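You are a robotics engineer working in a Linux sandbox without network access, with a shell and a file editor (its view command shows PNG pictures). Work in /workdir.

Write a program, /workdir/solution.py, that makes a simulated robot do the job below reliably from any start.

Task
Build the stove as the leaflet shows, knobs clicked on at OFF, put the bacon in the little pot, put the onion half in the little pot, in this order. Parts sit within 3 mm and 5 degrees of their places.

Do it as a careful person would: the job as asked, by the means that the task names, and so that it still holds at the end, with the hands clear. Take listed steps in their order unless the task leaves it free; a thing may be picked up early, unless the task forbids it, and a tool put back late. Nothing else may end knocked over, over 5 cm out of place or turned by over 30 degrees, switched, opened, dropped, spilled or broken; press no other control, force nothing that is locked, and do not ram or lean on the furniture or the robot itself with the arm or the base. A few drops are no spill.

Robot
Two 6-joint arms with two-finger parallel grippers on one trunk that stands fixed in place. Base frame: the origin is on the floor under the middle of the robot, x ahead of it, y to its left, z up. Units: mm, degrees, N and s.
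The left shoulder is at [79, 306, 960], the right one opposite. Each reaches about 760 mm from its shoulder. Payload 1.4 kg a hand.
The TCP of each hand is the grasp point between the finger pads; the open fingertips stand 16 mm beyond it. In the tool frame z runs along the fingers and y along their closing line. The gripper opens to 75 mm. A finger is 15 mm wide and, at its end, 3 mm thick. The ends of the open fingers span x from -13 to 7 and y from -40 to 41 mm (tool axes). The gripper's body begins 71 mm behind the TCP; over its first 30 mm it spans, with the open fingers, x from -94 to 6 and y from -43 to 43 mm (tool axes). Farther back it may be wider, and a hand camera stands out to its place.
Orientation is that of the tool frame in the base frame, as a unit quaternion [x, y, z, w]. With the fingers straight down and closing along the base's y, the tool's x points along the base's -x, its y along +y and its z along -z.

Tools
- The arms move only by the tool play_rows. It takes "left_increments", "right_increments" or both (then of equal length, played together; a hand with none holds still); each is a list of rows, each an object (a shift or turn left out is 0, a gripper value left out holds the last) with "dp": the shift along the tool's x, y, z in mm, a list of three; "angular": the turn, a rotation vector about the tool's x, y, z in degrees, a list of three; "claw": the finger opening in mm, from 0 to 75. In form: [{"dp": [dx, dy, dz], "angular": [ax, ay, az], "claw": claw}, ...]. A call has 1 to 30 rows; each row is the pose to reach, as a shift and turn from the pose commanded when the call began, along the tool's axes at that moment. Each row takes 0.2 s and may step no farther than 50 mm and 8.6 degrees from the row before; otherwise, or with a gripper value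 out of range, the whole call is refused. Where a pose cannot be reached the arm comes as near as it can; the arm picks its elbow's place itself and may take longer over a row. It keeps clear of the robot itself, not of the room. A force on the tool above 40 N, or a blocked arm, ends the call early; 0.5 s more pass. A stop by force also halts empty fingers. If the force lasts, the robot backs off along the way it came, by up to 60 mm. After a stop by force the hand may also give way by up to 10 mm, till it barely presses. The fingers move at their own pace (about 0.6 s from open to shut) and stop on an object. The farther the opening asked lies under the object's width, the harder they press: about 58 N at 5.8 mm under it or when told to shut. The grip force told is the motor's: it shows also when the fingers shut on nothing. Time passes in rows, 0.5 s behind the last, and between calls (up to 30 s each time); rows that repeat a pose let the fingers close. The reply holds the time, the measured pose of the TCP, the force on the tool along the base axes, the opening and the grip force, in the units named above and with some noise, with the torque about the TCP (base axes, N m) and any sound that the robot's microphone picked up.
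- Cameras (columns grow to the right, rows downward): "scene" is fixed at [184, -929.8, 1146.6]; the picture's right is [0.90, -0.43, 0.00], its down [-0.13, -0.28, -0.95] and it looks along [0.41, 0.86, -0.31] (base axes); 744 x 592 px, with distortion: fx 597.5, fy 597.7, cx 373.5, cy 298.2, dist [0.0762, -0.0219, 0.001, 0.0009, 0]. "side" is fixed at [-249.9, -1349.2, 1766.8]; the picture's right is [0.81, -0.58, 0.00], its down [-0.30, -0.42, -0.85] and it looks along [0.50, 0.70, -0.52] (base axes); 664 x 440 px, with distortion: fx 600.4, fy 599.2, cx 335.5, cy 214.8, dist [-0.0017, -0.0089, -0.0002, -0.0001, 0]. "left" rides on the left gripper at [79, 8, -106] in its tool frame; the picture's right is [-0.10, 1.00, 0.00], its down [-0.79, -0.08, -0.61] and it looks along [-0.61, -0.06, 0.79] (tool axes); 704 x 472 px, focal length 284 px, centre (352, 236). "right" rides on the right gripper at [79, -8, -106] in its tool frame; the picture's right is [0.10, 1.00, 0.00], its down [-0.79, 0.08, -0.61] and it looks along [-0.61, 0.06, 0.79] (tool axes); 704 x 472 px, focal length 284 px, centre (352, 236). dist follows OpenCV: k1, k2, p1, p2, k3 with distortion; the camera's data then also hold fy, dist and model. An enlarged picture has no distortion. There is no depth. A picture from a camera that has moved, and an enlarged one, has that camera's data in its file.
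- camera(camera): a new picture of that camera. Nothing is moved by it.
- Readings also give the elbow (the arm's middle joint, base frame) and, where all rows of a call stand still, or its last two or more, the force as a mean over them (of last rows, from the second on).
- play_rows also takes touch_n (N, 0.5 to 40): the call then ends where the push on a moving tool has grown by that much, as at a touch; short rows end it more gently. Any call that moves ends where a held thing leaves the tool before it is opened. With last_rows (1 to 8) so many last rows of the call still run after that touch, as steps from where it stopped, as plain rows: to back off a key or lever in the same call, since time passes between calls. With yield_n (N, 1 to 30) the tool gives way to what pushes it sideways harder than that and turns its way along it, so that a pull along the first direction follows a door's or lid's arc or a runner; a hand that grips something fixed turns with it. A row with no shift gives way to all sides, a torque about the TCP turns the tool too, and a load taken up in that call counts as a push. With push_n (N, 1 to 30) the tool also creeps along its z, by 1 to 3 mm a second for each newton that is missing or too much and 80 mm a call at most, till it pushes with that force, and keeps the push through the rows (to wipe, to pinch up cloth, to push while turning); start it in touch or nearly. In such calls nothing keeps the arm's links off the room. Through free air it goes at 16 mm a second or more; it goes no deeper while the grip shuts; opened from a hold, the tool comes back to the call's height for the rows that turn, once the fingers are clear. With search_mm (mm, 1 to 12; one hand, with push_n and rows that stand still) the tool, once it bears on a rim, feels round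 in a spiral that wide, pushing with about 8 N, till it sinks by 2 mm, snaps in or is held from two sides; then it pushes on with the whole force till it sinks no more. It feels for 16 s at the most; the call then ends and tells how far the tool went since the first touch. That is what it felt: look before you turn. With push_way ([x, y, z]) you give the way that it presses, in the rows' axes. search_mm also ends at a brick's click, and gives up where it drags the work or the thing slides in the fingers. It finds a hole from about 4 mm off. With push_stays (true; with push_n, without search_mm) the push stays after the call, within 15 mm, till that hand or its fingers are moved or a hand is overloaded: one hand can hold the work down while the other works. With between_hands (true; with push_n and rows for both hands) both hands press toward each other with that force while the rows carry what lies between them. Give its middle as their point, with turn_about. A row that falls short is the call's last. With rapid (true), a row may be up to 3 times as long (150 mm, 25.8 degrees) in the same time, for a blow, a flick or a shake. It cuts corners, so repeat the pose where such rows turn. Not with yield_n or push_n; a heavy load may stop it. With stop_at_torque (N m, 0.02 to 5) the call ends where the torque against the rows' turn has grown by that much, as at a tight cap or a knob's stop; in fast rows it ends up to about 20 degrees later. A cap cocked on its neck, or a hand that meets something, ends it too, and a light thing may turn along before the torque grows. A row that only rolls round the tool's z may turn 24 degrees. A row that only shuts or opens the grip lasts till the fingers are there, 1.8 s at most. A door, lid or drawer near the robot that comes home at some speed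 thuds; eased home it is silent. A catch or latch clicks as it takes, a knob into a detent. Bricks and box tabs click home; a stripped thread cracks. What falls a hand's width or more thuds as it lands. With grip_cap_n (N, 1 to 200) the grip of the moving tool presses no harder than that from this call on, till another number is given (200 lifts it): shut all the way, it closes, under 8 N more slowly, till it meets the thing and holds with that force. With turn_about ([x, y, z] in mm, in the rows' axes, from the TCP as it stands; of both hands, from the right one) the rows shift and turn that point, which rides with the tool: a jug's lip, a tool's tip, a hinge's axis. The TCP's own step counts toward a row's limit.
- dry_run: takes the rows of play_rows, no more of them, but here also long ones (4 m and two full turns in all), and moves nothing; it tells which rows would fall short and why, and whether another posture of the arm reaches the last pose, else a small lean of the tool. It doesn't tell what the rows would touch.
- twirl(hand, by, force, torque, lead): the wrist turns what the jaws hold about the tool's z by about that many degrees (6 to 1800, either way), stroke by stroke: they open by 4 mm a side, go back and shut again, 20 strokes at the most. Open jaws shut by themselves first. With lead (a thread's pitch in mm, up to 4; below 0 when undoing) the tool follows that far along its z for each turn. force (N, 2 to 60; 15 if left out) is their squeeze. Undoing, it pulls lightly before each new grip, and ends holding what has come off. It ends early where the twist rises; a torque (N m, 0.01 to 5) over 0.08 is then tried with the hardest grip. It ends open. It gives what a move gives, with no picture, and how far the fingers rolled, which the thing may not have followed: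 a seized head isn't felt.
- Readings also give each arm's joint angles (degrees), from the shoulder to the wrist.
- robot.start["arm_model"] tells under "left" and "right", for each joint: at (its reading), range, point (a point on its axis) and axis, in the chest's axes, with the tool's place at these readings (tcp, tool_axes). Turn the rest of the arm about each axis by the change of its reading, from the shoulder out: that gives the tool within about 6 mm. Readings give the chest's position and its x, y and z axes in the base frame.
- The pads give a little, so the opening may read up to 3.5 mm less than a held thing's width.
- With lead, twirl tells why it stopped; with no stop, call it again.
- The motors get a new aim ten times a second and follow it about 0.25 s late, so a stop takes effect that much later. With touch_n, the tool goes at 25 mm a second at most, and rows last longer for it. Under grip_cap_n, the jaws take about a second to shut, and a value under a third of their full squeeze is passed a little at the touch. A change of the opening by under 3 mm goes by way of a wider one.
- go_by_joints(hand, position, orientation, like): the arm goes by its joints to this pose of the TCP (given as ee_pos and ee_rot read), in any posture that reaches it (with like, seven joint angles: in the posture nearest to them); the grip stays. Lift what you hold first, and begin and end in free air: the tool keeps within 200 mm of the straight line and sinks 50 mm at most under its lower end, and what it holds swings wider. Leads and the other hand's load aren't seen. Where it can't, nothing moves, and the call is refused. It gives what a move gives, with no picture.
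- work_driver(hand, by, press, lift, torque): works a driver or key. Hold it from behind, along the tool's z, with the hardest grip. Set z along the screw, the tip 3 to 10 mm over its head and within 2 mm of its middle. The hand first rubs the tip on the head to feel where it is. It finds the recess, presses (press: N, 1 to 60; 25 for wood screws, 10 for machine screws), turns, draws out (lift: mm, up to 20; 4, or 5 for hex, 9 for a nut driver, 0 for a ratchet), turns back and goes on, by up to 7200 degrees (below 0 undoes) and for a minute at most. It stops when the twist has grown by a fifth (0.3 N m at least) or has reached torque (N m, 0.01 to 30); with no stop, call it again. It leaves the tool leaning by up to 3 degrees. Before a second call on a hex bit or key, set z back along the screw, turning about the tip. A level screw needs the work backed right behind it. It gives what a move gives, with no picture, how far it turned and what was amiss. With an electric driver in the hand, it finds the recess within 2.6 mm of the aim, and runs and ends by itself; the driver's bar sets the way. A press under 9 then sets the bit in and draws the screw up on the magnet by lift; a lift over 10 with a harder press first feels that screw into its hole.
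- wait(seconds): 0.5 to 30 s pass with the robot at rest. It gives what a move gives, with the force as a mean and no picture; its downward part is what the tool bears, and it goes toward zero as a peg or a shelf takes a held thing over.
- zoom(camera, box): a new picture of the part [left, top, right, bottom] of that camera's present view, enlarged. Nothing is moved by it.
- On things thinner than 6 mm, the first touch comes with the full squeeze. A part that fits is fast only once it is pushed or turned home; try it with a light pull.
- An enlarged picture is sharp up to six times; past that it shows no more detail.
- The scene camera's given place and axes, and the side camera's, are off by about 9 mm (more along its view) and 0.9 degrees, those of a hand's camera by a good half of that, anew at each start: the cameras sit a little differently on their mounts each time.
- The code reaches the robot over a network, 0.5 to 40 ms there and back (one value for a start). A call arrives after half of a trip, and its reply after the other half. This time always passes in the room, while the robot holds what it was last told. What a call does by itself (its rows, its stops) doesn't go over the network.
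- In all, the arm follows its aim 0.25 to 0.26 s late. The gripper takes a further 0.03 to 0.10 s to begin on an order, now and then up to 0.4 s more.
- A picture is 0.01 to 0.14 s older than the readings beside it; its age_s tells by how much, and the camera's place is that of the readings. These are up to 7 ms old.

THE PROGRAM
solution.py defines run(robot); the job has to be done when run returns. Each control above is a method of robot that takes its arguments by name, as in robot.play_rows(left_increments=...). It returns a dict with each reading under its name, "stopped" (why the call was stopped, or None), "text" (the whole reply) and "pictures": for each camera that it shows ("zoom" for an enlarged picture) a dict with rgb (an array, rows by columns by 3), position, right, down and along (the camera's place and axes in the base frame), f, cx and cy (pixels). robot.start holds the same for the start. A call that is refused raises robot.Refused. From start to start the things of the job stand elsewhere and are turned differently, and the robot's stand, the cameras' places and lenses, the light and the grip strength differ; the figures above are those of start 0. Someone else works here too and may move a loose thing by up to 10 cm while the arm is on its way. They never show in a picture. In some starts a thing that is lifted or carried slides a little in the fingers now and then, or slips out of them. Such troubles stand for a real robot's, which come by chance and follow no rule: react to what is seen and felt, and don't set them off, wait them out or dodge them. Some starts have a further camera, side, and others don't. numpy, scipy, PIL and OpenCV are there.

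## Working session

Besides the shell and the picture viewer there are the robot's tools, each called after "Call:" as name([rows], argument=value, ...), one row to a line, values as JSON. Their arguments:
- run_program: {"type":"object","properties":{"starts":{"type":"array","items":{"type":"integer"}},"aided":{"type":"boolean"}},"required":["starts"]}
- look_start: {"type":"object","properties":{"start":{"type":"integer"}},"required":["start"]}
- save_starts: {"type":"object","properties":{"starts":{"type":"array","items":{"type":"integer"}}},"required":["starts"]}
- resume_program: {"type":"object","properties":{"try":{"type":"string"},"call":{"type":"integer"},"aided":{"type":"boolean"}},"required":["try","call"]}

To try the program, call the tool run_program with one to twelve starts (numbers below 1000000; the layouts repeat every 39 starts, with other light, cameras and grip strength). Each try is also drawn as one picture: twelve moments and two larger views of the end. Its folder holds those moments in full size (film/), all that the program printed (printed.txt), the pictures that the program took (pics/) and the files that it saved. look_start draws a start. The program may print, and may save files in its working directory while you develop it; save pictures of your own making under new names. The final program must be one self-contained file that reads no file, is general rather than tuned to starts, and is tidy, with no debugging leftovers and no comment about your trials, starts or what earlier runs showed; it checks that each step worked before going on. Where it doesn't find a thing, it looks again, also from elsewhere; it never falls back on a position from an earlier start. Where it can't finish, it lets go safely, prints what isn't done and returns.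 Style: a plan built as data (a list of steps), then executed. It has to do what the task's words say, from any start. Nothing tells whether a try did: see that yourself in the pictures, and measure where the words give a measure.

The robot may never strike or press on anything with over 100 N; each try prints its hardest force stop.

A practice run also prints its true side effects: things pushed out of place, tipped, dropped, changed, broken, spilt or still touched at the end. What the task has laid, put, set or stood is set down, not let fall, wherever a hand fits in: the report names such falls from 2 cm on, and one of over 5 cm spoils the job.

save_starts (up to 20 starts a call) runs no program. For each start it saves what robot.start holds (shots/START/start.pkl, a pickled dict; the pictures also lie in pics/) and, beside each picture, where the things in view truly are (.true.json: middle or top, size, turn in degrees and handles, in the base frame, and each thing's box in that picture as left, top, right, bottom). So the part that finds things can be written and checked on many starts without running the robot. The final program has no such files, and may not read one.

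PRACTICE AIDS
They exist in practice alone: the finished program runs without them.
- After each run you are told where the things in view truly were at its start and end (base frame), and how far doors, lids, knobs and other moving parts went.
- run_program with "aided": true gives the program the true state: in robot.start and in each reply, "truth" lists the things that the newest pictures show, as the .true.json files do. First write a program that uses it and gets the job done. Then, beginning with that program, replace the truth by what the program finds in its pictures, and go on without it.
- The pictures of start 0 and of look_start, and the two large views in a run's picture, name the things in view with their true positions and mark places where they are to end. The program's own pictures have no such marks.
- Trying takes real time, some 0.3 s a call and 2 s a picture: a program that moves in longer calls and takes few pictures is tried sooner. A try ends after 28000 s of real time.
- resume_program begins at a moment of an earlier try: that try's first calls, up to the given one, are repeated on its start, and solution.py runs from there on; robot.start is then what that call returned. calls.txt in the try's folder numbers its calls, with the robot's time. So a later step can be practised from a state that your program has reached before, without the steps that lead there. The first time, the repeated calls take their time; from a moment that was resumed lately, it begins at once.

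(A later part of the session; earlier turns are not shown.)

```bash
cd /workdir && grep -n "STEP" runs/060_start585/dbg.txt | tail -12 && awk '/STEP put the little pot/{f=1} f' runs/060_start585/dbg.txt | cut -c1-260 | head -120
```

```text
173:STEP put a brass ring on the right base 347.70
187:STEP put a brass ring on the right base 391.25
202:STEP put a black cover on the left ring 419.17
219:STEP put a black cover on the right ring 456.78
236:STEP put a pan support round the left burner 492.35
252:STEP put a pan support round the right burner 532.14
267:STEP put the little pot on the right support 562.69
283:STEP put the little pot on the right support 602.01
303:STEP put the little pot on the right support 649.76
311:STEP put the little pot on the right support 664.33
316:STEP put the little pot on the right support 673.60
323:STEP put the little pot on the right support 689.83
STEP put the little pot on the right support 562.69
 leg little pot right 25.41 tilt 44.00 final False [ -9.88  67.52  50.59  26.93 104.04  30.19] [ -7.59  61.29  63.29  18.38  64.84 -28.95]
   inspect #58 little pot 0.62 259 [-0.54 -5.51  5.73  0.17 -0.08 -0.14] lean 9.73 z 752.47
 leg little pot right 22.98 tilt 44.00 final False [-10.49  67.08  50.2   27.64 103.62  29.9 ] [ -7.59  61.29  63.29  18.38  64.84 -28.95]
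   take miss [-2.98  0.23 -5.55  0.16  0.56 -0.23]
   take miss [-0.46 -0.24 -2.24  0.03 -0.16 -0.23]
   gripped 5.10 3.50 58.10 [ 1.5  -0.11  1.31  0.04 -0.81 -0.13]
   kept/slid 0.50 208.81 0.63 208.43 1.52
   in hand #59 little pot 0.63 208 [-3.39 -3.44  3.01  1.44 -2.34 -2.59] lean 3.50 z 762.27
   stove 0.58 793.17 [ 0.85 -2.34 -3.14 -0.35  0.01  0.06]
   line up [ 0.    0.92  0.   -0.57 -0.9   0.  ]
   line up [ 0.    0.96  0.   -0.53 -0.77  0.  ]
   line up [ 0.    0.91  0.    0.61 -0.62  0.  ]
   line up [ 0.    0.92  0.   -0.14 -0.05  0.  ]
   lowered [ 0.47  0.06  5.25  0.01 -0.25  0.12] (-5.70 1.00 -1.40)
   lowered [ 0.44  0.15  5.06  0.03 -0.25  0.14] (-6.60 0.90 -0.60)
STEP put the little pot on the right support 602.01
 leg little pot right 12.25 tilt 53.00 final True [ 12.72  51.65  86.82  -7.47 111.33  17.58] [ 26.98  60.56  46.18  22.32  74.08 -11.96]
   inspect #60 little pot 0.64 212 [ 0.24 -1.44  5.43 -0.26  0.4   0.  ] lean 0.48 z 752.21
 leg little pot right 9.73 tilt 53.00 final True [ 12.54  50.95  86.73  -6.73 111.2   17.45] [ 26.98  60.56  46.18  22.32  74.08 -11.96]
   take miss [ 0.45 -0.01  0.32  0.15 -0.03 -0.01]
   gripped 5.00 3.50 57.70 [ 0.63 -0.24  0.32 -0.16 -0.08  0.27]
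   kept/slid 0.60 159.22 0.57 159.73 0.91
   in hand #61 little pot 0.60 159 [ 0.63  3.6   3.44 -3.8  -0.34  1.67] lean 4.23 z 854.51
   stove 0.60 890.49 [-0.13 -3.61 -2.1  -0.13  0.43 -0.18]
   line up [ 0.    0.31  0.   -0.84 -0.53  0.  ]
   line up [ 0.    0.26  0.   -0.08  0.08  0.  ]
   lowered [-0.03  0.23  1.92  0.58  0.26  0.33] (2.30 1.00 -5.60)
   lowered [-0.26  0.16  0.36  0.52  0.41  0.34] (-1.40 -0.30 -5.70)
   stove 0.57 1563.79 [-0.88 -1.1   1.6  -0.08 -0.19 -0.13]
   check #62 little pot 0.66 295 [-2.71  3.22  0.2  -0.14 -0.13 -0.59] lean 0.20 z 843.98
      TRUE little pot [-2.9   2.26] z 870.00 yaw 0.00 tilt 0
   stove 0.53 1540.72 [ 0.17 -1.07  0.84 -0.01 -0.25 -0.23]
   check #63 little pot 0.66 273 [ -2.23   4.08  -0.24   0.37   0.19 179.87] lean 0.26 z 842.95
      TRUE little pot [-2.9   2.26] z 870.00 yaw 0.00 tilt 0
TROUBLE the little pot does not sit right
STEP put the little pot on the right support 649.76
 leg little pot right 31.38 tilt 53.00 final True [ 27.12  62.48  43.3   23.26  73.99 -11.69] [ 27.11  60.82  46.44  21.85  74.05 -11.99]
   inspect #64 little pot 0.61 187 [-1.72 -1.03  0.01 -0.53  0.36 -0.  ] lean 0.57 z 842.95
 leg little pot right 17.60 tilt 53.00 final True [ 27.19  61.62  44.98  22.48  74.21 -11.86] [ 27.11  60.82  46.44  21.85  74.05 -11.99]
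   take miss [ 1.85  0.27 12.22  0.44 -0.78 -0.07]
   take miss [-0.79 -1.15 -4.03 -0.41  0.9  -0.08]
   take miss [ 2.44  0.75  7.16  0.44 -0.68 -0.02]
TROUBLE the fingers did not get round the little pot
STEP put the little pot on the right support 664.33
 leg little pot right 41.63 tilt 53.00 final True [ 27.19  61.62  44.98  22.48  74.21 -11.86] [ 27.11  60.82  46.44  21.85  74.05 -11.99]
   inspect #65 little pot 0.60 202 [ 1.78  1.42 -0.12  0.06  0.35 -0.08] lean 0.35 z 842.83
 leg little pot left inf tilt 10.00 final True [  33.18   76.05 -140.26   95.13   98.62  -54.71] [  33.53   76.01 -139.53   95.26   98.57  -54.15]
TROUBLE the little pot cannot be carried to its place from where it seems to be
STEP put the little pot on the right support 673.60
candidate little pot [692.27  -3.07 843.29] 0.40 0.55 [683.61  -7.95 844.32] 0.14 91.75
candidate little pot [777.27  36.93 741.29] 0.23 0.12 [785.9   40.1  740.62] 0.63 85.54
candidate little pot [677.27 -68.07 843.29] 0.16 0.18 [689.27 -67.01 746.61] 7.37 176.17
candidate little pot [632.27   6.93 843.29] 0.16 0.15 [661.58   5.6  845.13] 3.55 5.32
 leg little pot left inf tilt 10.00 final True [  19.81   76.61 -180.38   85.95   80.54  111.87] [  33.53   76.01 -139.53   95.26   98.57  -54.15]
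TROUBLE the little pot cannot be carried to its place from where it seems to be
STEP put the little pot on the right support 689.83
candidate little pot [692.27  -3.07 843.29] 0.41 0.54 [682.72  -7.44 844.67] 0.34 91.37
candidate little pot [777.27  66.93 741.29] 0.22 0.11 [786.47  67.28 741.57] 0.91 66.75
candidate little pot [777.27  41.93 741.29] 0.21 0.11 [781.94  50.21 741.41] 0.74 120.88
candidate little pot [777.27  21.93 741.29] 0.21 0.14 [774.23  16.86 740.68] 0.20 33.07
candidate little pot [697.27  -3.07 843.29] 0.51 0.52 [681.48  -8.86 848.75] 1.31 90.58
candidate little pot [752.27  71.93 793.29] 0.23 0.14 [834.3  102.9  741.53] 0.30 117.31
candidate little pot [637.27  11.93 843.29] 0.18 0.22 [664.88   9.77 845.33] 2.20 34.05
candidate little pot [637.27 -13.07 843.29] 0.18 0.13 [624.99 -21.66 844.05] 1.29 81.98
candidate little pot [687.27  -8.07 843.29] 0.46 0.53 [682.86  -6.97 844.55] 0.60 92.90
candidate little pot [687.27  51.93 843.29] 0.21 0.17 [637.59 100.17 844.52] 0.13 10.10
candidate little pot [ 772.27 -153.07  746.78] 0.17 0.20 [ 780.2  -166.8   746.01] 7.82 71.25
candidate little pot [632.27   1.93 843.29] 0.16 0.20 [689.78 -13.45 793.62] 1.10 174.51
candidate little pot [692.27  -3.07 843.29] 0.33 0.36 [689.7   -3.19 843.2 ] 0.26 90.64
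candidate little pot [707.27 -58.07 843.29] 0.33 0.22 [ 560.03 -159.35  842.92] 0.72 95.59
candidate little pot [672.27 -33.07 843.29] 0.30 0.65 [689.82  -3.19 843.19] 0.40 -99.19
candidate little pot [707.27 -33.07 843.29] 0.28 0.36 [693.25  -4.83 843.09] 0.58 73.21
candidate little pot [692.27 -13.07 843.29] 0.30 0.36 [688.15  -7.84 842.72] 0.23 89.27
candidate little pot [702.27  16.93 843.29] 0.26 0.36 [689.26  -7.85 842.54] 0.20 87.73
candidate little pot [672.27  21.93 843.29] 0.24 0.36 [688.63  -7.65 842.72] 0.24 97.56
candidate little pot [752.27 -88.07 793.29] 0.18 0.36 [ 765.31 -114.7   751.15] 10.06 102.85
   examine #84 little pot 0.09 0 [-0.26  8.01 -4.06 -0.56 -0.51 96.94] lean 0.67 z 747.09
```

```bash
cd /workdir && cat src/50_arm.py && cat src/90_run.py
```

```text
# ---------------------------------------------------------------- where the arms truly are

class Calibration:
    """A Kalman filter for the stove's place and for all that the motors' readings leave out.

    Each arm has 24 numbers: joint offsets, its footing, its tool's fitting, and offsets that hold for the
    present posture alone. Every sight of the stove corrects them, and the stove's top defines the level.
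    """

    LASTING = [1, 1, 1, 3.5, 2.8, 2.8] + [6, 5, 2, 0.3, 1.0, 0.3] + [0.5, 0.5, 0.5, 0.2, 0.2, 0.15]
    PASSING = np.array([0.07, 0.06, 0.06, 0.1, 0.1, 0.09])
    STOVE_DOUBT = np.array([100.0, 100.0, 10.0, 20.0])

    def __init__(self):
        self.state = np.zeros(52)
        self.covariance = np.diag(np.r_[self.STOVE_DOUBT, np.tile(np.r_[self.LASTING, self.PASSING], 2)] ** 2)

    @staticmethod
    def share(side):
        return slice(4, 28) if side > 0 else slice(28, 52)

    def errors(self, side):
        return self.state[self.share(side)].reshape(4, 6)

    @property
    def stove(self):
        return pose(rot_z(self.state[3]), self.state[:3])

    def put_stove(self, frame):
        """Forget where the stove stood and start from this pose."""
        self.state[:4] = *frame[:3, 3], yaw_of(frame)
        self.covariance[:4] = self.covariance[:, :4] = 0
        self.covariance[:4, :4] = np.diag(self.STOVE_DOUBT ** 2)

    def moved(self, side, travel):
        kept = 0.95 * math.exp(-travel / 25)
        passing = slice(self.share(side).stop - 6, self.share(side).stop)
        self.state[passing] *= kept
        self.covariance[passing] *= kept
        self.covariance[:, passing] *= kept
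        self.covariance[passing, passing] += (1 - kept ** 2) * np.diag(self.PASSING ** 2)

    def sensitivity(self, view):
        """How the stove's pose as the view places it, less its estimate, changes with each number."""
        arm, point = view.arm, self.state[:3]
        joints = view.angles + arm.offsets
        tool, by_joints = arm.pose_of(joints), jacobian(arm.side, joints, point)
        result = np.zeros((6, 52))
        result[[0, 1, 2, 5], [0, 1, 2, 3]] = -1
        by_footing, by_fitting = lever(np.eye(3), point - shoulder(arm.side)), lever(tool[:3, :3], point - tool[:3, 3])
        result[:, self.share(arm.side)] = np.hstack([by_joints, by_footing, by_fitting, by_joints])
        return result

    def doubt(self, view):
        """Covariance of where the stove will show in the view."""
        rates = self.sensitivity(view)
        return rates @ self.covariance @ rates.T

    def absorb(self, view, fit):
        seen, before = inverse(view.frame) @ fit.frame, self.state.copy()
        for _ in range(3):
            miss, rates = difference(view.arm.place(view).frame @ seen, self.stove), self.sensitivity(view)
            gain = self.covariance @ rates.T @ np.linalg.inv(rates @ self.covariance @ rates.T + 4 * fit.covariance)
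            self.state = before - gain @ (miss - rates @ (self.state - before))
        self.covariance -= gain @ rates @ self.covariance
        self.covariance = (self.covariance + self.covariance.T) / 2
        view.arm.place(view)


# ---------------------------------------------------------------- moving an arm

class Trouble(Exception):
    """A step did not go as planned; the arm has to draw back and look again."""


class Arm:
    """One arm, steered joint by joint so that each joint's friction, play and sag can be made up for."""

    FRICTION, FRICTION_PER_TORQUE = np.array([0.3, 0.24, 0.33, 0.62, 0.67, 0.72]), np.array([0, 0.11, 0.09, 0.3, 0, 0])
    BIAS = np.array([0.0, -0.14, -0.14, -0.04, 0.0, 0.0])
    PLAY = np.array([0.17, 0.05, 0.01, 0.02, 0.08, 0.06])
    SAG = np.array([0.0, 0.06, 0.0, 0.72, 0.68, 0.0])
    GIVE = np.array([0.72, 0.72, 0.72, 5.7, 5.7, 5.7])
    LEAST_STEP = np.array([0.12, 0.35, 0.5, 0.4, 0.3, 0.4])

    def __init__(self, robot, hand, calibration):
        self.robot, self.hand, self.side, self.calibration = robot, hand, SIDES[hand], calibration
        self.held, self.grip, self.heard, self.shunned = None, HOME, "", []
        self.slack, self.trim = np.zeros(6), np.zeros(6)
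        self.order = self.motors = backward(self.side, self.reading(robot.start))
        self.width = robot.start[hand + "_width"]
        picture = robot.start["pictures"][hand]
        self.nominal_mount = inverse(self.reading(robot.start)) @ camera_frame(picture)
        self.mount = camera_mount(picture, self.nominal_mount, self.width)

    def reading(self, reply):
        return pose(Rotation.from_quat(reply[self.hand + "_ee_rot"]).as_matrix(), reply[self.hand + "_ee_pos"])

    def turned_to(self, motors):
        self.slack = np.clip(self.slack - (motors - self.motors), -self.PLAY, self.PLAY)
        self.motors = motors

    @property
    def offsets(self):
        errors = self.calibration.errors(self.side)
        return errors[0] + errors[3]

    def burden(self, joints, push=0.0):
        """Torques from the held part's weight, and from pushing it down with so many newtons."""
        weight = self.held.kind.weight if self.held else 0.0
        return (weight - push) * load_torques(self.side, joints, self.grip[:3, 3])

    @property
    def angles(self):
        return self.motors + self.slack + self.SAG * (weight_torques(self.side, self.motors) + self.burden(self.motors))

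    @property
    def joints(self):
        return self.angles + self.offsets

    @property
    def tool(self):
        return self.pose_of(self.joints)

    def ends(self):
        errors, foot = self.calibration.errors(self.side), pose(None, shoulder(self.side))
        return nudged(foot, errors[1]) @ inverse(foot), nudged(HOME, errors[2])

    def pose_of(self, joints):
        footing, fitting = self.ends()
        return footing @ forward(self.side, joints) @ fitting

    def joints_for(self, tools):
        footing, fitting = self.ends()
        return backward(self.side, inverse(footing) @ tools @ inverse(fitting))

    def spare(self, joints):
        return np.minimum(spare_travel(joints - self.offsets), wrist_room(joints))

    def nearly(self, tool, pivot=None, least_bend=25):
        """Joints for a pose, with the tool leant outward, about itself or a pivot, by as much as it takes to reach."""
        about = shift(*tool[:3, 3] if pivot is None else pivot)
        axis = np.cross(unit((about[:3, 3] - shoulder(self.side)) * [1, 1, 0]), UP)
        angles = np.linspace(0, 35 if pivot is None else 50, 350)
        leans = np.tile(HOME, (len(angles), 1, 1))
        leans[:, :3, :3] = Rotation.from_rotvec(np.outer(angles, axis), True).as_matrix()
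        joints = self.joints_for(about @ leans @ inverse(about) @ tool)
        motors = joints - self.offsets
        overbent = np.maximum(motors[:, 3] - HIGHEST[3], -wrist_room(joints))
        lacking = np.maximum(STRETCHED + least_bend - motors[:, 2], 0) + np.maximum(overbent, 0)
        return np.clip(motors[np.argmin(lacking)], LOWEST, HIGHEST) + self.offsets

    def stance(self, azimuth, distance, height, tilt, twist, pivot=None):
        """Joints for an easy pose given from the shoulder, with angles counted away from the other arm.

        To see a pivot that lies far away, the hand leans about it and backs off till the view is steep enough.
        """
        place = shoulder(self.side) * [1, 1, 0] + rot_z(self.side * azimuth) @ [distance, 0, height]
        tool = pose(pointing(self.side * (azimuth + twist), tilt), place)
        if pivot is None:
            return self.nearly(tool, None, 36)

        def sight(joints):
            return carry(self.pose_of(joints), self.mount[:3, 3]) - pivot

        return min((self.nearly(shift(z=back) @ tool, pivot, 36) for back in range(0, 201, 25)),
                   key=lambda joints: length(sight(joints)) / 900 - unit(sight(joints))[2])

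    def straight(self, tool, first, last, way=UP):
        """Joint waypoints on a line from a pose, from one distance along it to another."""
        distances = np.linspace(first, last, 2 + int(abs(last - first) / 15))
        return [self.nearly(shift(*way * distance) @ tool) for distance in distances]

    def aimed(self, point, target):
        """Joints that bring a point of the tool to a target by the shoulder and the wrist alone."""
        joints, used = self.joints, [1, 3, 4]
        for _ in range(3):
            now = carry(self.pose_of(joints), point)
            joints[used] += np.linalg.solve(jacobian(self.side, joints, now)[:3, used], target - now)
        return joints

    def blend(self, motors, tool):
        """Take in a reading of the joints and one of the tool's pose."""
        rates = jacobian(self.side, motors, tool[:3, 3])
        miss = difference(tool, forward(self.side, motors))
        self.turned_to(motors + np.linalg.solve(rates.T @ rates + np.eye(6), rates.T @ miss))

    def call(self, control, **arguments):
        """Use a control that moves the arm, and take in the readings that it gives."""
        try:
            reply = control(**arguments)
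        except self.robot.Refused as refusal:
            raise Trouble(f"the {self.hand} arm cannot move: {refusal}") from refusal
        before = self.motors
        self.blend(np.delete(reply[self.hand + "_joint angles"], 2), self.reading(reply))
        self.calibration.moved(self.side, np.abs(self.motors - before).sum())
        self.width = reply[self.hand + "_width"]
        self.heard += str(reply.get("heard", ""))
        self.reply = reply  #DBG
        return reply

    def anchor(self, motors):
        """Give the arm an order in absolute terms, from which all later rows count."""
        motors = np.clip(motors, LOWEST, HIGHEST)
        tool = forward(self.side, motors)
        reply = self.call(self.robot.go_by_joints, hand=self.hand, like=np.insert(motors, 2, 0.0).tolist(),
                          position=tool[:3, 3].tolist(),
                          orientation=Rotation.from_matrix(tool[:3, :3]).as_quat().tolist())
        self.order = self.motors if reply["stopped"] else motors

    def rows_between(self, start, end):
        """The joint orders after start up to end, in steps that a row can take."""
        step = difference(forward(self.side, end), forward(self.side, start))
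        if length(step[:3]) < 49.5 and length(step[3:]) < 8.5:
            return [end]
        middle = (start + end) / 2
        return self.rows_between(start, middle) + self.rows_between(middle, end)

    def send(self, orders, claw, **options):
        """Send joint orders as the rows of one call; give why it was stopped, if it was."""
        moves = [inverse(forward(self.side, self.order)) @ forward(self.side, order) for order in orders]
        rows = [{"dp": move[:3, 3].tolist(), "angular": turn_of(move[:3, :3]).tolist()} for move in moves]
        if claw is not None:
            rows[0]["claw"] = float(claw)
        reply = self.call(self.robot.play_rows, **{self.hand + "_increments": rows}, **options)
        debug_play(self, reply)  #DBG
        if fell_short := re.search(r"as far as the arm can: row (\d+)", reply["text"]):
            self.order = [self.order, *orders][int(fell_short[1]) - 1]
            self.anchor(self.order)
            return "out of reach"
        self.order = self.motors if reply["stopped"] else orders[-1]
        return reply["stopped"]

    def play(self, orders, claw=None, endings=None, **options):
        """Play joint orders, one for each row. endings are the rows to add where a call ends on that order.

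        An arm that merely rests behind its last order may be called blocked. That drops the order, and with it
        the pull that bears the load, so it is given again at once.
        """
        rows = []
        for order, following, ending in itertools.zip_longest(orders, orders[1:], endings or ()):
            rows += self.rows_between(rows[-1] if rows else self.order, order)
            if following is not None and len(rows) + len(self.rows_between(order, following)) <= 27:
                continue
            rows += ending or []
            stopped = self.send(rows, claw, **options)
            resting = re.search(rf"row {len(rows)} .*blocked", stopped or "")
            if resting and self.lead_share(rows[-1], self.motors) < 1.25:
                stopped = self.send(rows[-1:], None, rapid=True)
                stopped = None if "blocked" in (stopped or "") else stopped
            if stopped:
                raise Trouble(f"the {self.hand} arm did not get there: {stopped}")
            rows = []

    def lead_share(self, order, motors):
        """How far an order lies ahead of the motors, as a share of the most that the controller takes."""
        ahead = difference(forward(self.side, order), forward(self.side, motors))
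        return max(length(ahead[:3]) / 92, length(ahead[3:]) / 13.8)

    def follow(self, path, rest=1, push=0.0, **options):
        """Follow joint angles row by row, each joint ordered ahead by what its load and its friction will take.

        Where that is far ahead, a call ends on an order that only bears the load.
        """
        now, ways, orders, endings = self.joints, np.zeros(6), [], []
        for joints in path + path[-1:] * rest:
            moving = (np.sign(joints - now) * ways > 0) | (np.abs(joints - now) > 0.4 * self.LEAST_STEP)
            ways, now = np.where(moving, np.sign(joints - now), ways), np.where(moving, joints, now)
            torques = weight_torques(self.side, now) + self.burden(now)
            motors = now - self.offsets - self.SAG * torques + np.where(ways, ways * self.PLAY, -self.slack)
            lead = self.BIAS + self.trim - self.GIVE * self.burden(now, push)
            bearing = motors + lead / max(1.0, self.lead_share(motors + lead, motors))
            orders.append(bearing + ways * (self.FRICTION + self.FRICTION_PER_TORQUE * np.abs(torques)))
            endings.append([orders[-1], orders[-1], bearing] * int(self.lead_share(orders[-1], motors) > 0.6))
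        self.play(orders, endings=endings, **options)
        self.slack = np.where(ways, -ways * self.PLAY, self.slack)
        self.calibration.moved(self.side, np.abs(np.diff(path, axis=0)).sum())
        debug_follow(self, motors, ways, path, push)  #DBG

    def correct(self, joints):
        """Make a small move in free air; what the joints stay behind is added to the next orders."""
        asked = np.abs(joints - self.joints) > 0.4 * self.LEAST_STEP
        self.follow([joints])
        behind = np.clip((joints - self.joints) * asked, -2, 2)
        self.trim = np.clip(self.trim + 0.8 * (behind - np.clip(behind, -0.12, 0.12)), -4, 4)

    def timed(self, waypoints, pace):
        """Rows along joint waypoints at pace mm a row, starting and ending gently.

        The nearer the elbow is to its stretch, the slower it has to turn, or it swings past its reading.
        """
        dense = np.vstack([np.linspace(a, b, 2 + int(np.abs(b - a).max() / 3), endpoint=False)
                           for a, b in zip(waypoints, waypoints[1:])] + [waypoints[-1]])
        tools = [forward(self.side, joints) for joints in dense]
        steps = np.array([difference(a, b) for a, b in zip(tools[1:], tools)])
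        steps = np.maximum(np.linalg.norm(steps[:, :3], axis=1), 5.8 * np.linalg.norm(steps[:, 3:], axis=1))
        for_elbow = np.abs(np.diff(300 / np.maximum(dense[:, 2] - STRETCHED, 8)))
        rows = np.r_[0, np.cumsum(np.maximum(steps / pace, for_elbow) + 1e-6)]
        speeds = np.arange(math.ceil(rows[-1] + 1.5)) + 0.5
        speeds = np.minimum(np.minimum(speeds, speeds[::-1]) / 1.8, 1)
        marks = np.cumsum(speeds) / speeds.sum() * rows[-1]
        marks = np.r_[marks, np.full(3 * (dense[-1, 2] < 40), rows[-1])]
        return list(np.stack([np.interp(marks, rows, column) for column in dense.T], 1))

    def glide(self, *legs, **options):
        """Move along legs, each given as (joint waypoints, pace)."""
        path = [self.joints]
        for waypoints, pace in legs:
            path += self.timed([path[-1], *waypoints], pace)
        self.follow(path[1:], **options)

    def place(self, view):
        view.frame = self.pose_of(view.angles + self.offsets) @ self.mount
        return view

    def look(self, at=None, size=None):
        """A picture from the hand: all of its view, or size mm round a point."""
        if size is None:
            reply = self.robot.camera(camera=self.hand)
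        else:
            lens = self.robot.start["pictures"][self.hand]
            whole = np.array(lens["rgb"].shape[1::-1])
            local = carry(inverse(self.tool @ self.mount), at)
            half = whole / 2 * np.clip(lens["f"] * size / max(local[2], 1.0) / whole[1], 1 / 6, 1)
            middle = np.clip(local[:2] / max(local[2], 1.0) * lens["f"] + whole / 2, half, whole - half)
            box = np.r_[middle - half, middle + half].round().astype(int).tolist()
            reply = self.robot.zoom(camera=self.hand, box=box)
        picture = reply["pictures"][self.hand if size is None else "zoom"]
        self.blend(self.motors, camera_frame(picture) @ inverse(self.nominal_mount))
        view = View(picture)
        view.arm, view.angles = self, self.angles
        view.blind = gripper_mask(self.place(view), self.tool, self.width)
        debug_look(self, view, picture, reply)  #DBG
        return view


# ---------------------------------------------------------------- the plan

# seat is the part's pose on the stove (None: in the pot); entry is how high above it the part meets its guide.
# A step marked again looks at a part that is in its place already, and sets it anew only if it has shifted.
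Step = namedtuple("Step", "words name seat entry again", defaults=(False,))

PLAN = [
    Step("click the left knob on at OFF", KNOB.name, shift(*STEMS[0], 3.3), 12.7),
    Step("click the right knob on at OFF", KNOB.name, shift(*STEMS[1], 3.3), 12.7),
    Step("put an alloy base on the left tube", BASE.name, shift(*BURNERS[0], 5.0), 14.2),
    Step("put an alloy base on the right tube", BASE.name, shift(*BURNERS[1], 5.0), 14.2),
    Step("put a brass ring on the left base", RING.name, shift(*BURNERS[0], 16.6), 6.6),
    Step("put a brass ring on the right base", RING.name, shift(*BURNERS[1], 16.6), 6.6),
    Step("put a black cover on the left ring", COVER.name, shift(*BURNERS[0], 23.8), 4.5),
    Step("put a black cover on the right ring", COVER.name, shift(*BURNERS[1], 23.8), 4.5),
    Step("put a pan support round the left burner", SUPPORT.name, shift(*BURNERS[0], 0.0), 4.9),
    Step("put a pan support round the right burner", SUPPORT.name, shift(*BURNERS[1], 0.0), 4.9),
    Step("put the little pot on the right support", POT.name, shift(*BURNERS[1], 49.9), 0.0),
    Step("put the bacon in the little pot", BACON.name, None, 0.0),
    Step("put the onion half in the little pot", ONION.name, None, 0.0),
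    Step("see that the little pot still sits right", POT.name, shift(*BURNERS[1], 49.9), 0.0, True),
]


def run(robot):
    robot = debug_start(robot)  #DBG
    builder, done = Builder(robot), 0
    if builder.persist(builder.survey):
        while done < len(PLAN) and builder.persist(builder.work_on, PLAN[done]):
            done += 1
    builder.persist(builder.retire)
    for step in PLAN[done:]:
        print("not done:", step.words)
```

```bash
cd /workdir && ls runs/059_start585/pics | grep png | awk 'NR>52 && NR<80' | tr '\n' ' '; echo; sed -n 255,345p runs/059_start585/calls.txt | tr '\n' ';' | sed 's/ s play_rows//g'; echo; cat tools/mont.py
```

```text
255_right.png 260_zoom.png 267_left.png 278_left.png 281_zoom.png 287_left.png 295_left.png 301_zoom.png 305_right.png 316_right.png 322_right.png 347_zoom.png 352_right.png 362_right.png 373_right.png 400_zoom.png 405_right.png 416_right.png 422_right.png 447_zoom.png 452_right.png 463_right.png 471_right.png 497_zoom.png 501_right.png 510_right.png 518_right.png 
255 520.2;256 520.2 s camera;257 527.1;258 528.8;259 534.8;260 536.5;261 536.5 s zoom;262 541.1;263 542.0;264 548.0;265 548.0 s camera;266 551.4;267 552.4;268 553.3;269 554.2;270 555.2;271 556.1;272 557.8;273 559.6;274 561.7;275 561.7 s camera;276 565.7;277 566.6;278 568.2;279 569.9;280 572.0;281 572.0 s camera;282 575.4;283 576.3;284 577.2;285 578.2;286 579.7;287 581.4;288 583.6;289 585.7;290 590.7;291 592.8;292 594.4;293 595.9;294 597.4;295 599.0;296 599.9;297 601.0;298 601.8;299 602.7;300 605.2;301 606.2;302 608.5;303 609.3 s go_by_joints;304 613.9;305 613.9 s zoom;306 618.4;307 619.3;308 625.2;309 625.2 s camera;310 629.1;311 630.0;312 630.9;313 631.9;314 632.8;315 633.7;316 635.5;317 637.2;318 639.3;319 639.3 s camera;320 643.2;321 644.1;322 645.0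;323 646.0;324 646.9;325 647.8;326 649.6;327 651.5;328 653.6;329 653.7 s camera;330 657.6;331 658.5;332 659.5;333 660.4;334 661.3;335 662.2;336 664.0;337 665.7;338 667.9;339 670.0;340 675.6;341 677.7;342 679.2;343 680.8;344 682.3;345 683.8;
import sys,cv2,numpy as np
def mont(files,out,cols=2,scale=1.0,labels=None):
    ims=[cv2.imread(f) if isinstance(f,str) else f for f in files]
    ims=[cv2.resize(i,None,fx=scale,fy=scale,interpolation=cv2.INTER_AREA if scale<1 else cv2.INTER_CUBIC) for i in ims]
    h=max(i.shape[0] for i in ims);w=max(i.shape[1] for i in ims)
    rows=(len(ims)+cols-1)//cols
    M=np.zeros((rows*h,cols*w,3),np.uint8)
    for k,i in enumerate(ims):
        r,c=divmod(k,cols);M[r*h:r*h+i.shape[0],c*w:c*w+i.shape[1]]=i
        l=labels[k] if labels else (files[k][-28:] if isinstance(files[k],str) else str(k))
        cv2.putText(M,l,(c*w+3,r*h+14),0,0.45,(0,255,255),1)
    cv2.imwrite(out,M)
if __name__=='__main__':
    mont(sys.argv[4:],sys.argv[1],int(sys.argv[2]),float(sys.argv[3]))
```

```bash
cd /workdir/runs/059_start585/pics && python /workdir/tools/mont.py /workdir/view/m.png 3 0.62 301_zoom.png 305_right.png 316_right.png 322_right.png 347_zoom.png 352_right.png; cd /workdir; cat dev/x_pot.py; cat dev/load.py
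```

```text
_off=[a for a in AZIMUTHS if abs(wrap(a,180))<=50]
def _H(tip):
    e=39-tip
    return holds(*[Way(_off,3.5,(tip,),-3.6-0.45*e,aside,0.17+0.022*e) for aside in (-59.3,59.3)],tilts=TILTS[4:])
_check=Builder.check
def check(self,arm,thing,landing,leeway=None):
    if thing.kind is not POT: return _check(self,arm,thing,landing,leeway)
    if landing[2,3]<10: return
    for twist in (0,):
        view=self.look_down(arm,(self.scene.stove@landing)[:3,3],140,40,5,twist,300)
        self.track_stove(view); self.measure_seat(view,thing,landing)
Builder.check=check
TIPS=globals().get('TIPS',(28,33,28,33))
def _run(robot):
    robot=debug_start(robot); b=Builder(robot); sc=b.scene
    if not b.persist(b.survey) or not b.persist(b.work_on,PLAN[9]): return
    pot=lambda: next(t for t in sc.loose if t.kind is POT)
    home=pot().frame.copy(); rng=np.random.default_rng(int(abs(home[0,3])*1000))
    for n,tip in enumerate(TIPS):
        if tip: POT.holds.poses[...]=_H(tip).poses
        debug_note('TIP',tip,len(DBG['looks']))
        if not b.persist(b.work_on,PLAN[10]): break
        if n==len(TIPS)-1: break
        spots=sc.free_spots(pot()); spot=spots[np.argmin(np.linalg.norm(spots[:,:2]-home[:2,3]+[20,0],axis=1))]
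        back=Step('back',POT.name,inverse(sc.stove)@pose(rot_z(yaw_of(home)+rng.uniform(-40,40)),spot),0.0)
        if not b.persist(b.work_on,back): break
    b.persist(b.retire)
import glob,sys,pickle,time
from collections import Counter
sys.path[:0]=['/workdir/tools','/workdir/dev']
for _f in sorted(glob.glob('/workdir/src/*.py')):
    exec(compile(open(_f).read(),_f,'exec'))
np.set_printoptions(precision=2,suppress=True,linewidth=200)
from mont import mont
def draw(view,bodies,others=(),img=None,col=(0,255,0),k=1,r=1):
    im=cv2.resize(view.rgb[...,::-1],None,fx=k,fy=k,interpolation=cv2.INTER_CUBIC) if img is None else img
    rows=view.contour(bodies,others)
    for p in view.project(rows[:,:3]): cv2.circle(im,tuple(np.round(((p+.5)*k-.5)*16).astype(int)),int(16*r),col,-1,cv2.LINE_AA,4)
    return im
def crop(view,im,frame,rad,k=1,out=460):
    c=carry(inverse(view.frame),frame[:3,3]); p=view.pixels(c)*k; s=rad*view.f/c[2]*k
    M=np.array([[out/2/s,0,out/2-p[0]*out/2/s],[0,out/2/s,out/2-p[1]*out/2/s]])
    return cv2.warpAffine(im,M,(out,out),flags=cv2.INTER_AREA if s>out/2 else cv2.INTER_CUBIC)
exec(open('/workdir/dev/debug.py').read())
def getlog(run):
    L=pickle.load(open(glob.glob(f'/workdir/runs/{run}/log.pkl')[0],'rb'))
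    return L
def logview(L,i):
    l=L['looks'][i]; p=dict(l['pic'],rgb=cv2.imdecode(l['pic']['rgb'],1)); v=View(p,l['frame']); v.blind=gripper_mask(v,l['frame']@inverse(l['mount']),l['width']); v.angles=l['angles']; v.index=i; v.l=l; return v
class FakeRobot:
    def __init__(s,start): s.start=start
NAMES={'alloy ring base':BASE,'bacon':BACON,'black flame cover':COVER,'brass flame ring':RING,'little pot':POT,'onion half':ONION,'pan support':SUPPORT,'stove knob':KNOB}
def truth(s):
    from lay import things
    return things(s%39)
def survey_views(s,calibrated=True):
    L=getlog(f'009_start{s}'); cal=Calibration(); arms={h:Arm(FakeRobot(L['start']),h,cal) for h in SIDES}
    if calibrated:
        cal.state=L['state'].copy(); cal.covariance=L['cov'].copy(); cal.errors(1)[3]=0; cal.errors(-1)[3]=0
    V=[]
    for i,l in enumerate(L['looks']):
        v=logview(L,i); v.arm=arms[l['h']]; v.arm.place(v); V.append(v)
    return cal,arms,V
def replay_survey(run,n=14):
    """calibrate on the first n looks of a log; gives scene, views"""
    L=getlog(run); cal=Calibration(); arms={h:Arm(FakeRobot(L['start']),h,cal) for h in SIDES}; V=[]
    for i,l in enumerate(L['looks'][:n]):
        v=logview(L,i); v.arm=arms[l['h']]; v.arm.place(v); V.append(v)
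    sc=Scene(cal); found=[(find_stove(v),v) for v in V[:4]]
    fit,v=max(found,key=lambda p:(p[0].score-.3)*p[0].count); cal.put_stove(fit.frame); cal.absorb(v,fit)
    for i in (4,5,6,0,1,2,3,11,12,13,7,8,9,10):
        v=V[i]; cal.moved(v.arm.side,math.inf); v.arm.place(v); f=fit_stove(sc,v)
        if f.score>.5: cal.absorb(v,f)
    for s in (1,-1): cal.moved(s,math.inf)
    for v in V: v.arm.place(v)
    return sc,V
```

View /workdir/view/m.png

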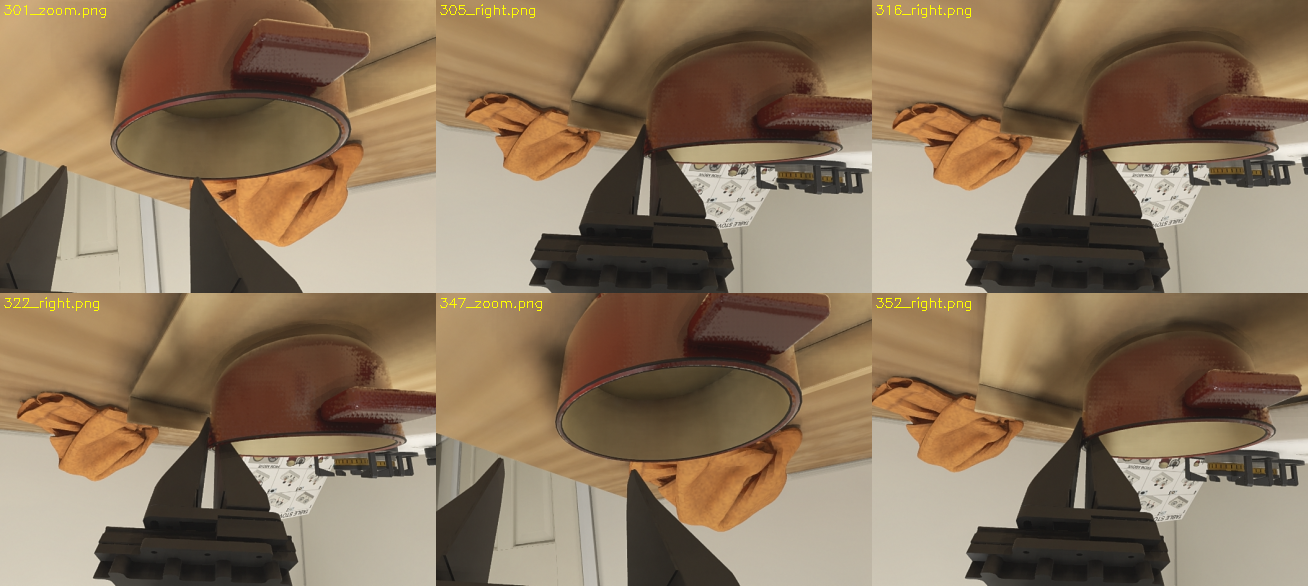

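```bash
cd /workdir && grep -n "STRETCHED\|^LOWEST\|^HIGHEST" src/40_kinematics.py && grep -n -A14 "^def spare_travel\|^def wrist_room" src/40_kinematics.py && grep -n -B1 -A12 "^POT = \|^TILTS\|^def holds" src/25_things.py && sed -n 1,60p dev/debug.py | cut -c1-220
```

```text
7:STRETCHED = FOREARM_BEND - 90
8:LOWEST = np.array([-145.0, -85.0, STRETCHED + 25, -85.0, 6.0, -115.0])
9:HIGHEST = np.array([170.0, 115.0, 165.0, 85.0, 174.0, 115.0])
40:    """Joint angles for one tool pose or an array of them. Out of reach, the elbow comes out below STRETCHED."""
56:    return joints + [0, 0, STRETCHED, -STRETCHED, 90, 0]
59:def spare_travel(joints):
60-    """Degrees left to the nearest joint limit; below zero where a pose cannot be reached."""
61-    return np.minimum(joints - LOWEST, HIGHEST - joints).min(-1)
62-
63-
64:def wrist_room(joints):
65-    """Degrees that the wrist can still bend before the hand meets the forearm."""
66-    return 87.5 - 0.23 * np.maximum(90 - joints[..., 4], 0) - joints[..., 3]
67-
68-
69-def weight_torques(side, joints):
70-    """Torques (N m) on the joints from the arm's own weight."""
71-    tool, points, axes = chain(side, joints)
72-    places = [points[1:3].mean(0), points[2:4].mean(0), points[3], points[4], carry(tool, [-44, 0, -120])]
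73-    torques = np.zeros(6)
74-    for place, weight, last in zip(places, (11.8, 9.8, 3.9, 3.9, 8.8), (2, 3, 4, 5, 6)):
75-        torques[:last] += (axes[:last] * np.cross(UP, place - points[:last])).sum(1) * weight / 1000
76-    return torques
77-
78-
8-# and what it costs.
9:TILTS = (-45, -36, -27, -19, -10, 0, 8, 16, 22, 28, 33, 37, 41, 44, 47, 50, 53)
10-Way = namedtuple("Way", "azimuths width tips outward aside per_tilt tilts cost", defaults=(0.0, 0.0, 0.0, TILTS, 0.0))
11-
12-# All tool poses round a part and their costs, by azimuth and variant, with each variant's width.
13-Holds = namedtuple("Holds", "poses costs widths")
14-
15-# A kind of part. Its frame lies in the middle of its underside, and it looks the same after a turn by
16-# period (0 if round). Its weight and the squeeze that it bears are in N. If it lies upside down, upright is the
17-# kind that it has to be turned into.
18-Kind = namedtuple("Kind", "name shape blocks radius height period weight squeeze holds colours upright",
19-                  defaults=(None,))
20-
21-HOME = np.eye(4)
--
29-
30:def holds(*ways):
31-    poses, costs, widths = [], [], []
32-    for way in ways:
33-        for tilt, (rank, tip) in itertools.product(way.tilts, enumerate(way.tips)):
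34-            axes = pointing(0, tilt)
35-            height = tip + 5.5 * math.cos(math.radians(tilt)) + 6.0 * abs(math.sin(math.radians(tilt)))
36-            tool = pose(axes, [way.outward + way.per_tilt * tilt, way.aside, height] - 10.5 * axes[:, 2])
37-            poses.append([pose(rot_z(azimuth)) @ tool for azimuth in AZIMUTHS])
38-            cost = way.cost + 2.0 * rank + ((tilt - 10) / 22) ** 2
39-            costs.append(np.where(np.isin(AZIMUTHS, way.azimuths), cost, np.inf))
40-            widths.append(way.width)
41-    return Holds(np.swapaxes(poses, 0, 1), np.transpose(costs), np.array(widths))
42-
import pickle,time
np.set_printoptions(precision=2,suppress=True,linewidth=200)
DBG=dict(follow=[],looks=[],notes=[])
def debug_follow(arm,motors,ways,path,push):
    DBG['follow'].append(dict(h=arm.hand,want=motors,ways=ways,got=arm.motors.copy(),order=arm.order.copy(),path=np.array(path),held=arm.held.kind.name if arm.held else None,grip=arm.grip,push=push,trim=arm.trim.copy(),c
def debug_look(arm,view,picture,reply):
    view.truth=reply.get('truth')
    view.index=len(DBG['looks'])
    DBG['looks'].append(dict(h=arm.hand,pic={k:(v if k!='rgb' else cv2.imencode('.png',v)[1]) for k,v in picture.items()},angles=view.angles,frame=view.frame.copy(),width=arm.width,mount=arm.mount,tool=arm.tool,truth=vie
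def debug_save(robot,**more):
    pickle.dump(dict({k:v for k,v in DBG.items() if k!='file'},start=robot.start,**more),open('log.pkl','wb'))
def debug_note(*what):
    def fmt(x):
        if isinstance(x,(float,np.floating)): return '%.2f'%x
        if isinstance(x,(list,tuple)): return '('+' '.join(fmt(y) for y in x)+')'
        return str(x)
    line=' '.join(fmt(x) for x in what); DBG['notes'].append(line)
    if DBG.get('echo'): print(line)
    if DBG.get('file'): DBG['file'].write(line+'\n'); DBG['file'].flush()
def debug_play(arm,reply):
    extra=[l for l in reply['text'].splitlines() if not l.startswith(('clock','left_','right_','chest ','left joints','right joints','stops so far','truth'))]
    if reply['stopped'] or extra: debug_note('   REPLY',reply['stopped'],extra,[k for k in reply if not k.startswith(('clock','left','right','chest ','text','stopped','pictures','truth'))])
def debug_start(robot):
    DBG['file']=open('dbg.txt','w'); DBG['t0']=time.time(); DBG['fits']=[]; return Spy(robot)
def debug_fit(what,view,kind,fit,expected,others,axes=None):
    d=difference(fit.frame,expected)
    if axes is not None: d=np.kron(np.eye(2),axes[:3,:3]).T@d
    debug_note('  ',what,'#%d'%view.index,kind.name,fit.score,int(fit.count),d,'lean',lean_of(fit.frame),'z',fit.frame[2,3])
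    if what=='check' and getattr(view,'truth',None): debug_truth(view.truth,kind,fit,expected,axes)
    if 'fits' in DBG: DBG['fits'].append(dict(what=what,i=view.index,kind=KINDS_BY_NAME(kind),frame=fit.frame,expected=expected,view=view.frame.copy(),score=fit.score,others=[(SHAPE_INDEX(s),f) for s,f in others]))
ALLK=[KNOB,BASE,RING,COVER,SUPPORT,POT,ONION,BACON,BACON_ON_SIDE,BACON_ON_END,BASE_ON_TOP,COVER_ON_TOP]
def KINDS_BY_NAME(kind): return [k is kind for k in ALLK].index(True)
def SHAPE_INDEX(shape): return ([k.shape is shape for k in ALLK]+[shape is STOVE,True]).index(True)
class Spy:
    def __init__(s,robot): s.r=robot; s.start=robot.start; s.Refused=robot.Refused; DBG['calls']=[]
    def __getattr__(s,name):
        def call(**kw):
            rep=getattr(s.r,name)(**kw); DBG['calls'].append((name,kw,{k:v for k,v in rep.items() if k!='pictures'})); return rep
        return call
TRUE_NAMES={'alloy base':'alloy ring base','black cover':'black flame cover','brass ring':'brass flame ring','knob':'stove knob'}
def debug_truth(T,kind,fit,expected,stove):
    try:
        if isinstance(T,dict): T=T.get('things',T)
        st=[t for t in T if t['name']=='table stove'][0]; S=pose(rot_z(st['yaw']),(*st['centre'][:2],792))
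        if stove is None: return
        want=inverse(stove)@expected
        c=[(carry(inverse(S),t['centre'])-want[:3,3],t) for t in T if t['name']==TRUE_NAMES.get(kind.name,kind.name) and 'centre' in t]
        d,t=min(c,key=lambda p:length(p[0][:2]))
        debug_note('      TRUE',kind.name,d[:2],'z',t['centre'][2],'yaw',float(wrap(t['yaw']-st['yaw']-yaw_of(want),kind.period or 1)),'tilt',t['tilt'])
    except Exception as e: debug_note('      no truth',repr(e))
_run=run
def run(robot):
    try: _run(robot)
    finally: debug_save(robot)
```

```bash
cd /workdir && for d in runs/0[2-5]*_start*/; do n=${d##*start}; n=${n%/}; if [ -f $d/dbg.txt ] && { [ $((n%39)) = 0 ] || [ $((n%39)) = 29 ]; }; then echo "== $d"; awk '/STEP put the little pot/{f=1} /STEP put the bacon/{f=0} f' $d/dbg.txt | grep "leg little\|take miss\|TROUBLE\|TRUE" | cut -c1-150 | tail -14; fi; done | tail -90; tail -25 runs/059_start587/calls.txt | tr '\n' ';'; grep -n -i "refus" runs/059_start587/calls.txt
```

```text
   take miss [-2.34  0.37 -1.55 -0.05  1.    0.41]
   take miss [ 1.15  0.19  0.55 -0.11 -0.02  0.41]
      TRUE little pot [0. 0.] z 870.00 yaw 1.00 tilt 0
== runs/050_start468/
 leg little pot right 12.02 tilt 53.00 final True [ 10.35  30.92 128.34 -28.74  70.63 -15.44] [ 27.24  61.05  46.7   21.74  74.14 -12.1 ]
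 leg little pot right 9.70 tilt 53.00 final True [ 10.58  30.47 127.55 -27.55  70.81 -15.28] [ 27.24  61.05  46.7   21.74  74.14 -12.1 ]
   take miss [ 0.46 -0.81  1.58  0.    0.04 -0.01]
      TRUE little pot [-2.04 -1.77] z 870.00 yaw 1.00 tilt 0
      TRUE little pot [-2.04 -1.77] z 870.00 yaw 1.00 tilt 0
      TRUE little pot [-2.04 -1.77] z 870.00 yaw 1.00 tilt 0
TROUBLE the little pot does not sit right
 leg little pot right 12.90 tilt 53.00 final True [ 27.05  60.79  47.16  21.96  73.2  -12.85] [ 27.16  61.04  46.8   21.65  74.13 -12.15]
 leg little pot right 10.46 tilt 53.00 final True [ 27.09  60.52  47.58  21.6   73.27 -12.88] [ 27.16  61.04  46.8   21.65  74.13 -12.15]
   take miss [ 0.89  0.61 -4.99  0.04  0.5  -0.06]
   take miss [ 0.63  0.54  3.58  0.3   0.02 -0.07]
   take miss [-2.38 -1.03 -3.14 -0.17  0.94 -0.08]
      TRUE little pot [-2.   -0.78] z 870.00 yaw -1.00 tilt 0
      TRUE little pot [-2.   -0.78] z 870.00 yaw -1.00 tilt 0
== runs/050_start497/
 leg little pot right 11.11 tilt 50.00 final True [ -3.44  51.05  83.78   5.09  57.57 -31.63] [28.27 57.21 51.2  23.03 81.11 -6.76]
 leg little pot right 8.64 tilt 50.00 final True [ -3.18  51.32  83.28   5.83  57.98 -31.66] [28.27 57.21 51.2  23.03 81.11 -6.76]
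   take miss [-0.14 -0.26 -0.89  0.19  0.25 -0.03]
      TRUE little pot [-1. -2.] z 870.00 yaw -3.00 tilt 0
      TRUE little pot [-1. -2.] z 870.00 yaw -3.00 tilt 0
TROUBLE the little pot does not sit right
 leg little pot right 9.36 tilt 53.00 final True [28.63 54.56 58.27 15.62 82.75 -4.18] [28.04 54.46 58.66 15.33 80.54 -6.45]
 leg little pot right 7.06 tilt 53.00 final True [28.8  54.18 58.77 15.24 83.15 -4.42] [28.04 54.46 58.66 15.33 80.54 -6.45]
   take miss [ 0.33 -1.27  1.24  0.14 -0.11 -0.27]
      TRUE little pot [0. 1.] z 870.00 yaw 0.00 tilt 0
== runs/051_start507/
 leg little pot right 31.22 tilt 44.00 final False [-10.16  67.94  50.66  26.83 103.81  30.01] [ -7.71  61.91  62.95  18.68  64.93 -29.26]
 leg little pot right 28.84 tilt 44.00 final False [-10.58  68.05  49.58  27.56 103.17  29.75] [ -7.71  61.91  62.95  18.68  64.93 -29.26]
   take miss [-0.2  -1.4   0.49  0.23  0.04 -0.02]
 leg little pot right 18.11 tilt 53.00 final True [ 12.46  52.09  86.85  -7.73 110.99  17.27] [ 27.02  61.2   45.88  22.37  74.1  -11.95]
 leg little pot right 15.59 tilt 53.00 final True [ 12.31  51.23  87.17  -7.23 110.88  17.16] [ 27.02  61.2   45.88  22.37  74.1  -11.95]
   take miss [ 0.13 -0.32  0.6   0.12 -0.06 -0.08]
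      TRUE little pot [-1.97  0.22] z 870.00 yaw -1.00 tilt 0
== runs/051_start536/
 leg little pot right 11.19 tilt 50.00 final True [ -3.03  51.17  83.67   4.8   58.62 -30.94] [27.98 57.69 50.29 23.47 80.9  -6.69]
 leg little pot right 8.72 tilt 50.00 final True [ -3.23  51.57  82.59   6.01  58.31 -30.93] [27.98 57.69 50.29 23.47 80.9  -6.69]
   take miss [-0.35  0.29 -1.17  0.15  0.25  0.05]
      TRUE little pot [-2.  1.] z 870.00 yaw 0.00 tilt 0
      TRUE little pot [-2.  1.] z 870.00 yaw 0.00 tilt 0
      TRUE little pot [-2.  1.] z 870.00 yaw 0.00 tilt 0
TROUBLE the little pot does not sit right
 leg little pot right 9.56 tilt 53.00 final True [27.86 55.57 56.7  16.55 80.24 -6.31] [27.82 54.88 58.   15.75 80.41 -6.35]
 leg little pot right 7.31 tilt 53.00 final True [27.97 55.63 56.3  16.7  80.41 -6.35] [27.82 54.88 58.   15.75 80.41 -6.35]
   take miss [-0.88  0.03 -2.13  0.18  0.32 -0.18]
   take miss [-0.03  0.09 -0.23  0.21  0.09 -0.28]
      TRUE little pot [0. 1.] z 870.00 yaw 2.00 tilt 0
== runs/053_start0/
== runs/054_start0/
== runs/054_start29/
== runs/055_start29/
 leg little pot right 11.21 tilt 50.00 final True [ -3.56  51.86  83.     6.1   56.86 -32.13] [28.47 57.82 50.93 22.98 81.03 -6.67]
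 leg little pot right 8.75 tilt 50.00 final True [ -3.08  52.    82.55   6.48  57.66 -32.2 ] [28.47 57.82 50.93 22.98 81.03 -6.67]
   take miss [-0.58 -0.63 -0.69  0.12  0.33 -0.4 ]
      TRUE little pot [-0.  0.] z 870.00 yaw 2.00 tilt 0
== runs/055_start468/
 leg little pot right 20.26 tilt 53.00 final True [ 26.44  61.35  45.4   23.18  71.19 -13.82] [ 27.17  60.49  47.15  21.7   74.27 -11.92]
 leg little pot right 10.64 tilt 53.00 final True [ 26.67  60.7   46.58  22.68  71.7  -14.1 ] [ 27.17  60.49  47.15  21.7   74.27 -11.92]
   take miss [ 1.2   0.16  9.47  0.31 -0.61 -0.15]
   take miss [ 0.62  0.06  0.52  0.03  0.04 -0.1 ]
      TRUE little pot [-0.04 -1.84] z 870.00 yaw -1.00 tilt 0
      TRUE little pot [-0.04 -1.84] z 870.00 yaw -1.00 tilt 0
      TRUE little pot [-0.04 -1.84] z 870.00 yaw -1.00 tilt 0
TROUBLE the little pot does not sit right
 leg little pot right 12.74 tilt 53.00 final True [ 27.38  60.17  48.1   21.15  75.11 -11.06] [ 27.19  60.51  47.41  21.54  74.25 -12.04]
 leg little pot right 10.28 tilt 53.00 final True [ 27.43  59.63  49.    20.62  75.27 -11.19] [ 27.19  60.51  47.41  21.54  74.25 -12.04]
   take miss [ 0.63  0.38 -2.63 -0.36  0.29 -0.05]
   take miss [-0.27 -0.08 -2.54 -0.6   0.75 -0.05]
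   take miss [ 2.54  1.4   4.81 -0.16 -0.09 -0.05]
      TRUE little pot [ 1.   -0.88] z 870.00 yaw 0.00 tilt 0
== runs/055_start507/
      TRUE little pot [-1.97  0.22] z 870.00 yaw 1.00 tilt 0
TROUBLE the little pot does not sit right
 leg little pot right 24.20 tilt 53.00 final True [ 27.3   61.91  44.35  23.48  74.1  -12.42] [ 27.17  61.12  46.17  22.08  74.28 -12.05]
 leg little pot right 10.69 tilt 53.00 final True [ 27.27  60.79  46.75  21.89  73.97 -12.31] [ 27.17  61.12  46.17  22.08  74.28 -12.05]
   take miss [-2.38 -0.07 -6.77 -0.1   0.93  0.05]
   take miss [ 1.59  0.39  5.36  0.44 -0.77 -0.37]
   take miss [-1.13 -0.74 -3.28 -0.03  0.27 -0.3 ]
TROUBLE the fingers did not get round the little pot
 leg little pot right 34.65 tilt 53.00 final True [ 27.27  60.79  46.75  21.89  73.97 -12.31] [ 27.17  61.12  46.17  22.08  74.28 -12.05]
 leg little pot right 34.63 tilt 53.00 final True [ 27.29  60.57  47.13  21.67  74.28 -12.05] [ 27.17  61.12  46.17  22.08  74.28 -12.05]
   take miss [-1.26 -1.56 -7.63 -0.35  0.91 -0.39]
   take miss [ 0.03  0.04 -5.22  0.11  0.4  -0.16]
   take miss [ 0.52  0.35  4.03  0.48 -0.3  -0.15]
      TRUE little pot [-1.   -0.81] z 870.00 yaw 0.00 tilt 0
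== runs/057_start351/
== runs/057_start429/
335 707.7 s play_rows;336 709.8 s play_rows;337 709.8 s zoom;338 714.1 s play_rows;339 715.6 s play_rows;340 716.8 s play_rows;341 717.7 s play_rows;342 718.6 s play_rows;343 720.7 s play_rows;344 726.9 s play_rows;345 729.4 s play_rows;346 729.5 s camera;347 731.8 s play_rows;348 732.7 s play_rows;349 736.4 s play_rows;350 738.0 s play_rows;351 738.8 s play_rows;352 739.7 s play_rows;353 742.6 s play_rows;354 743.6 s play_rows;355 746.8 s play_rows;356 746.8 s zoom;357 750.0 s play_rows;358 750.0 s zoom;359 754.9 s play_rows;
```

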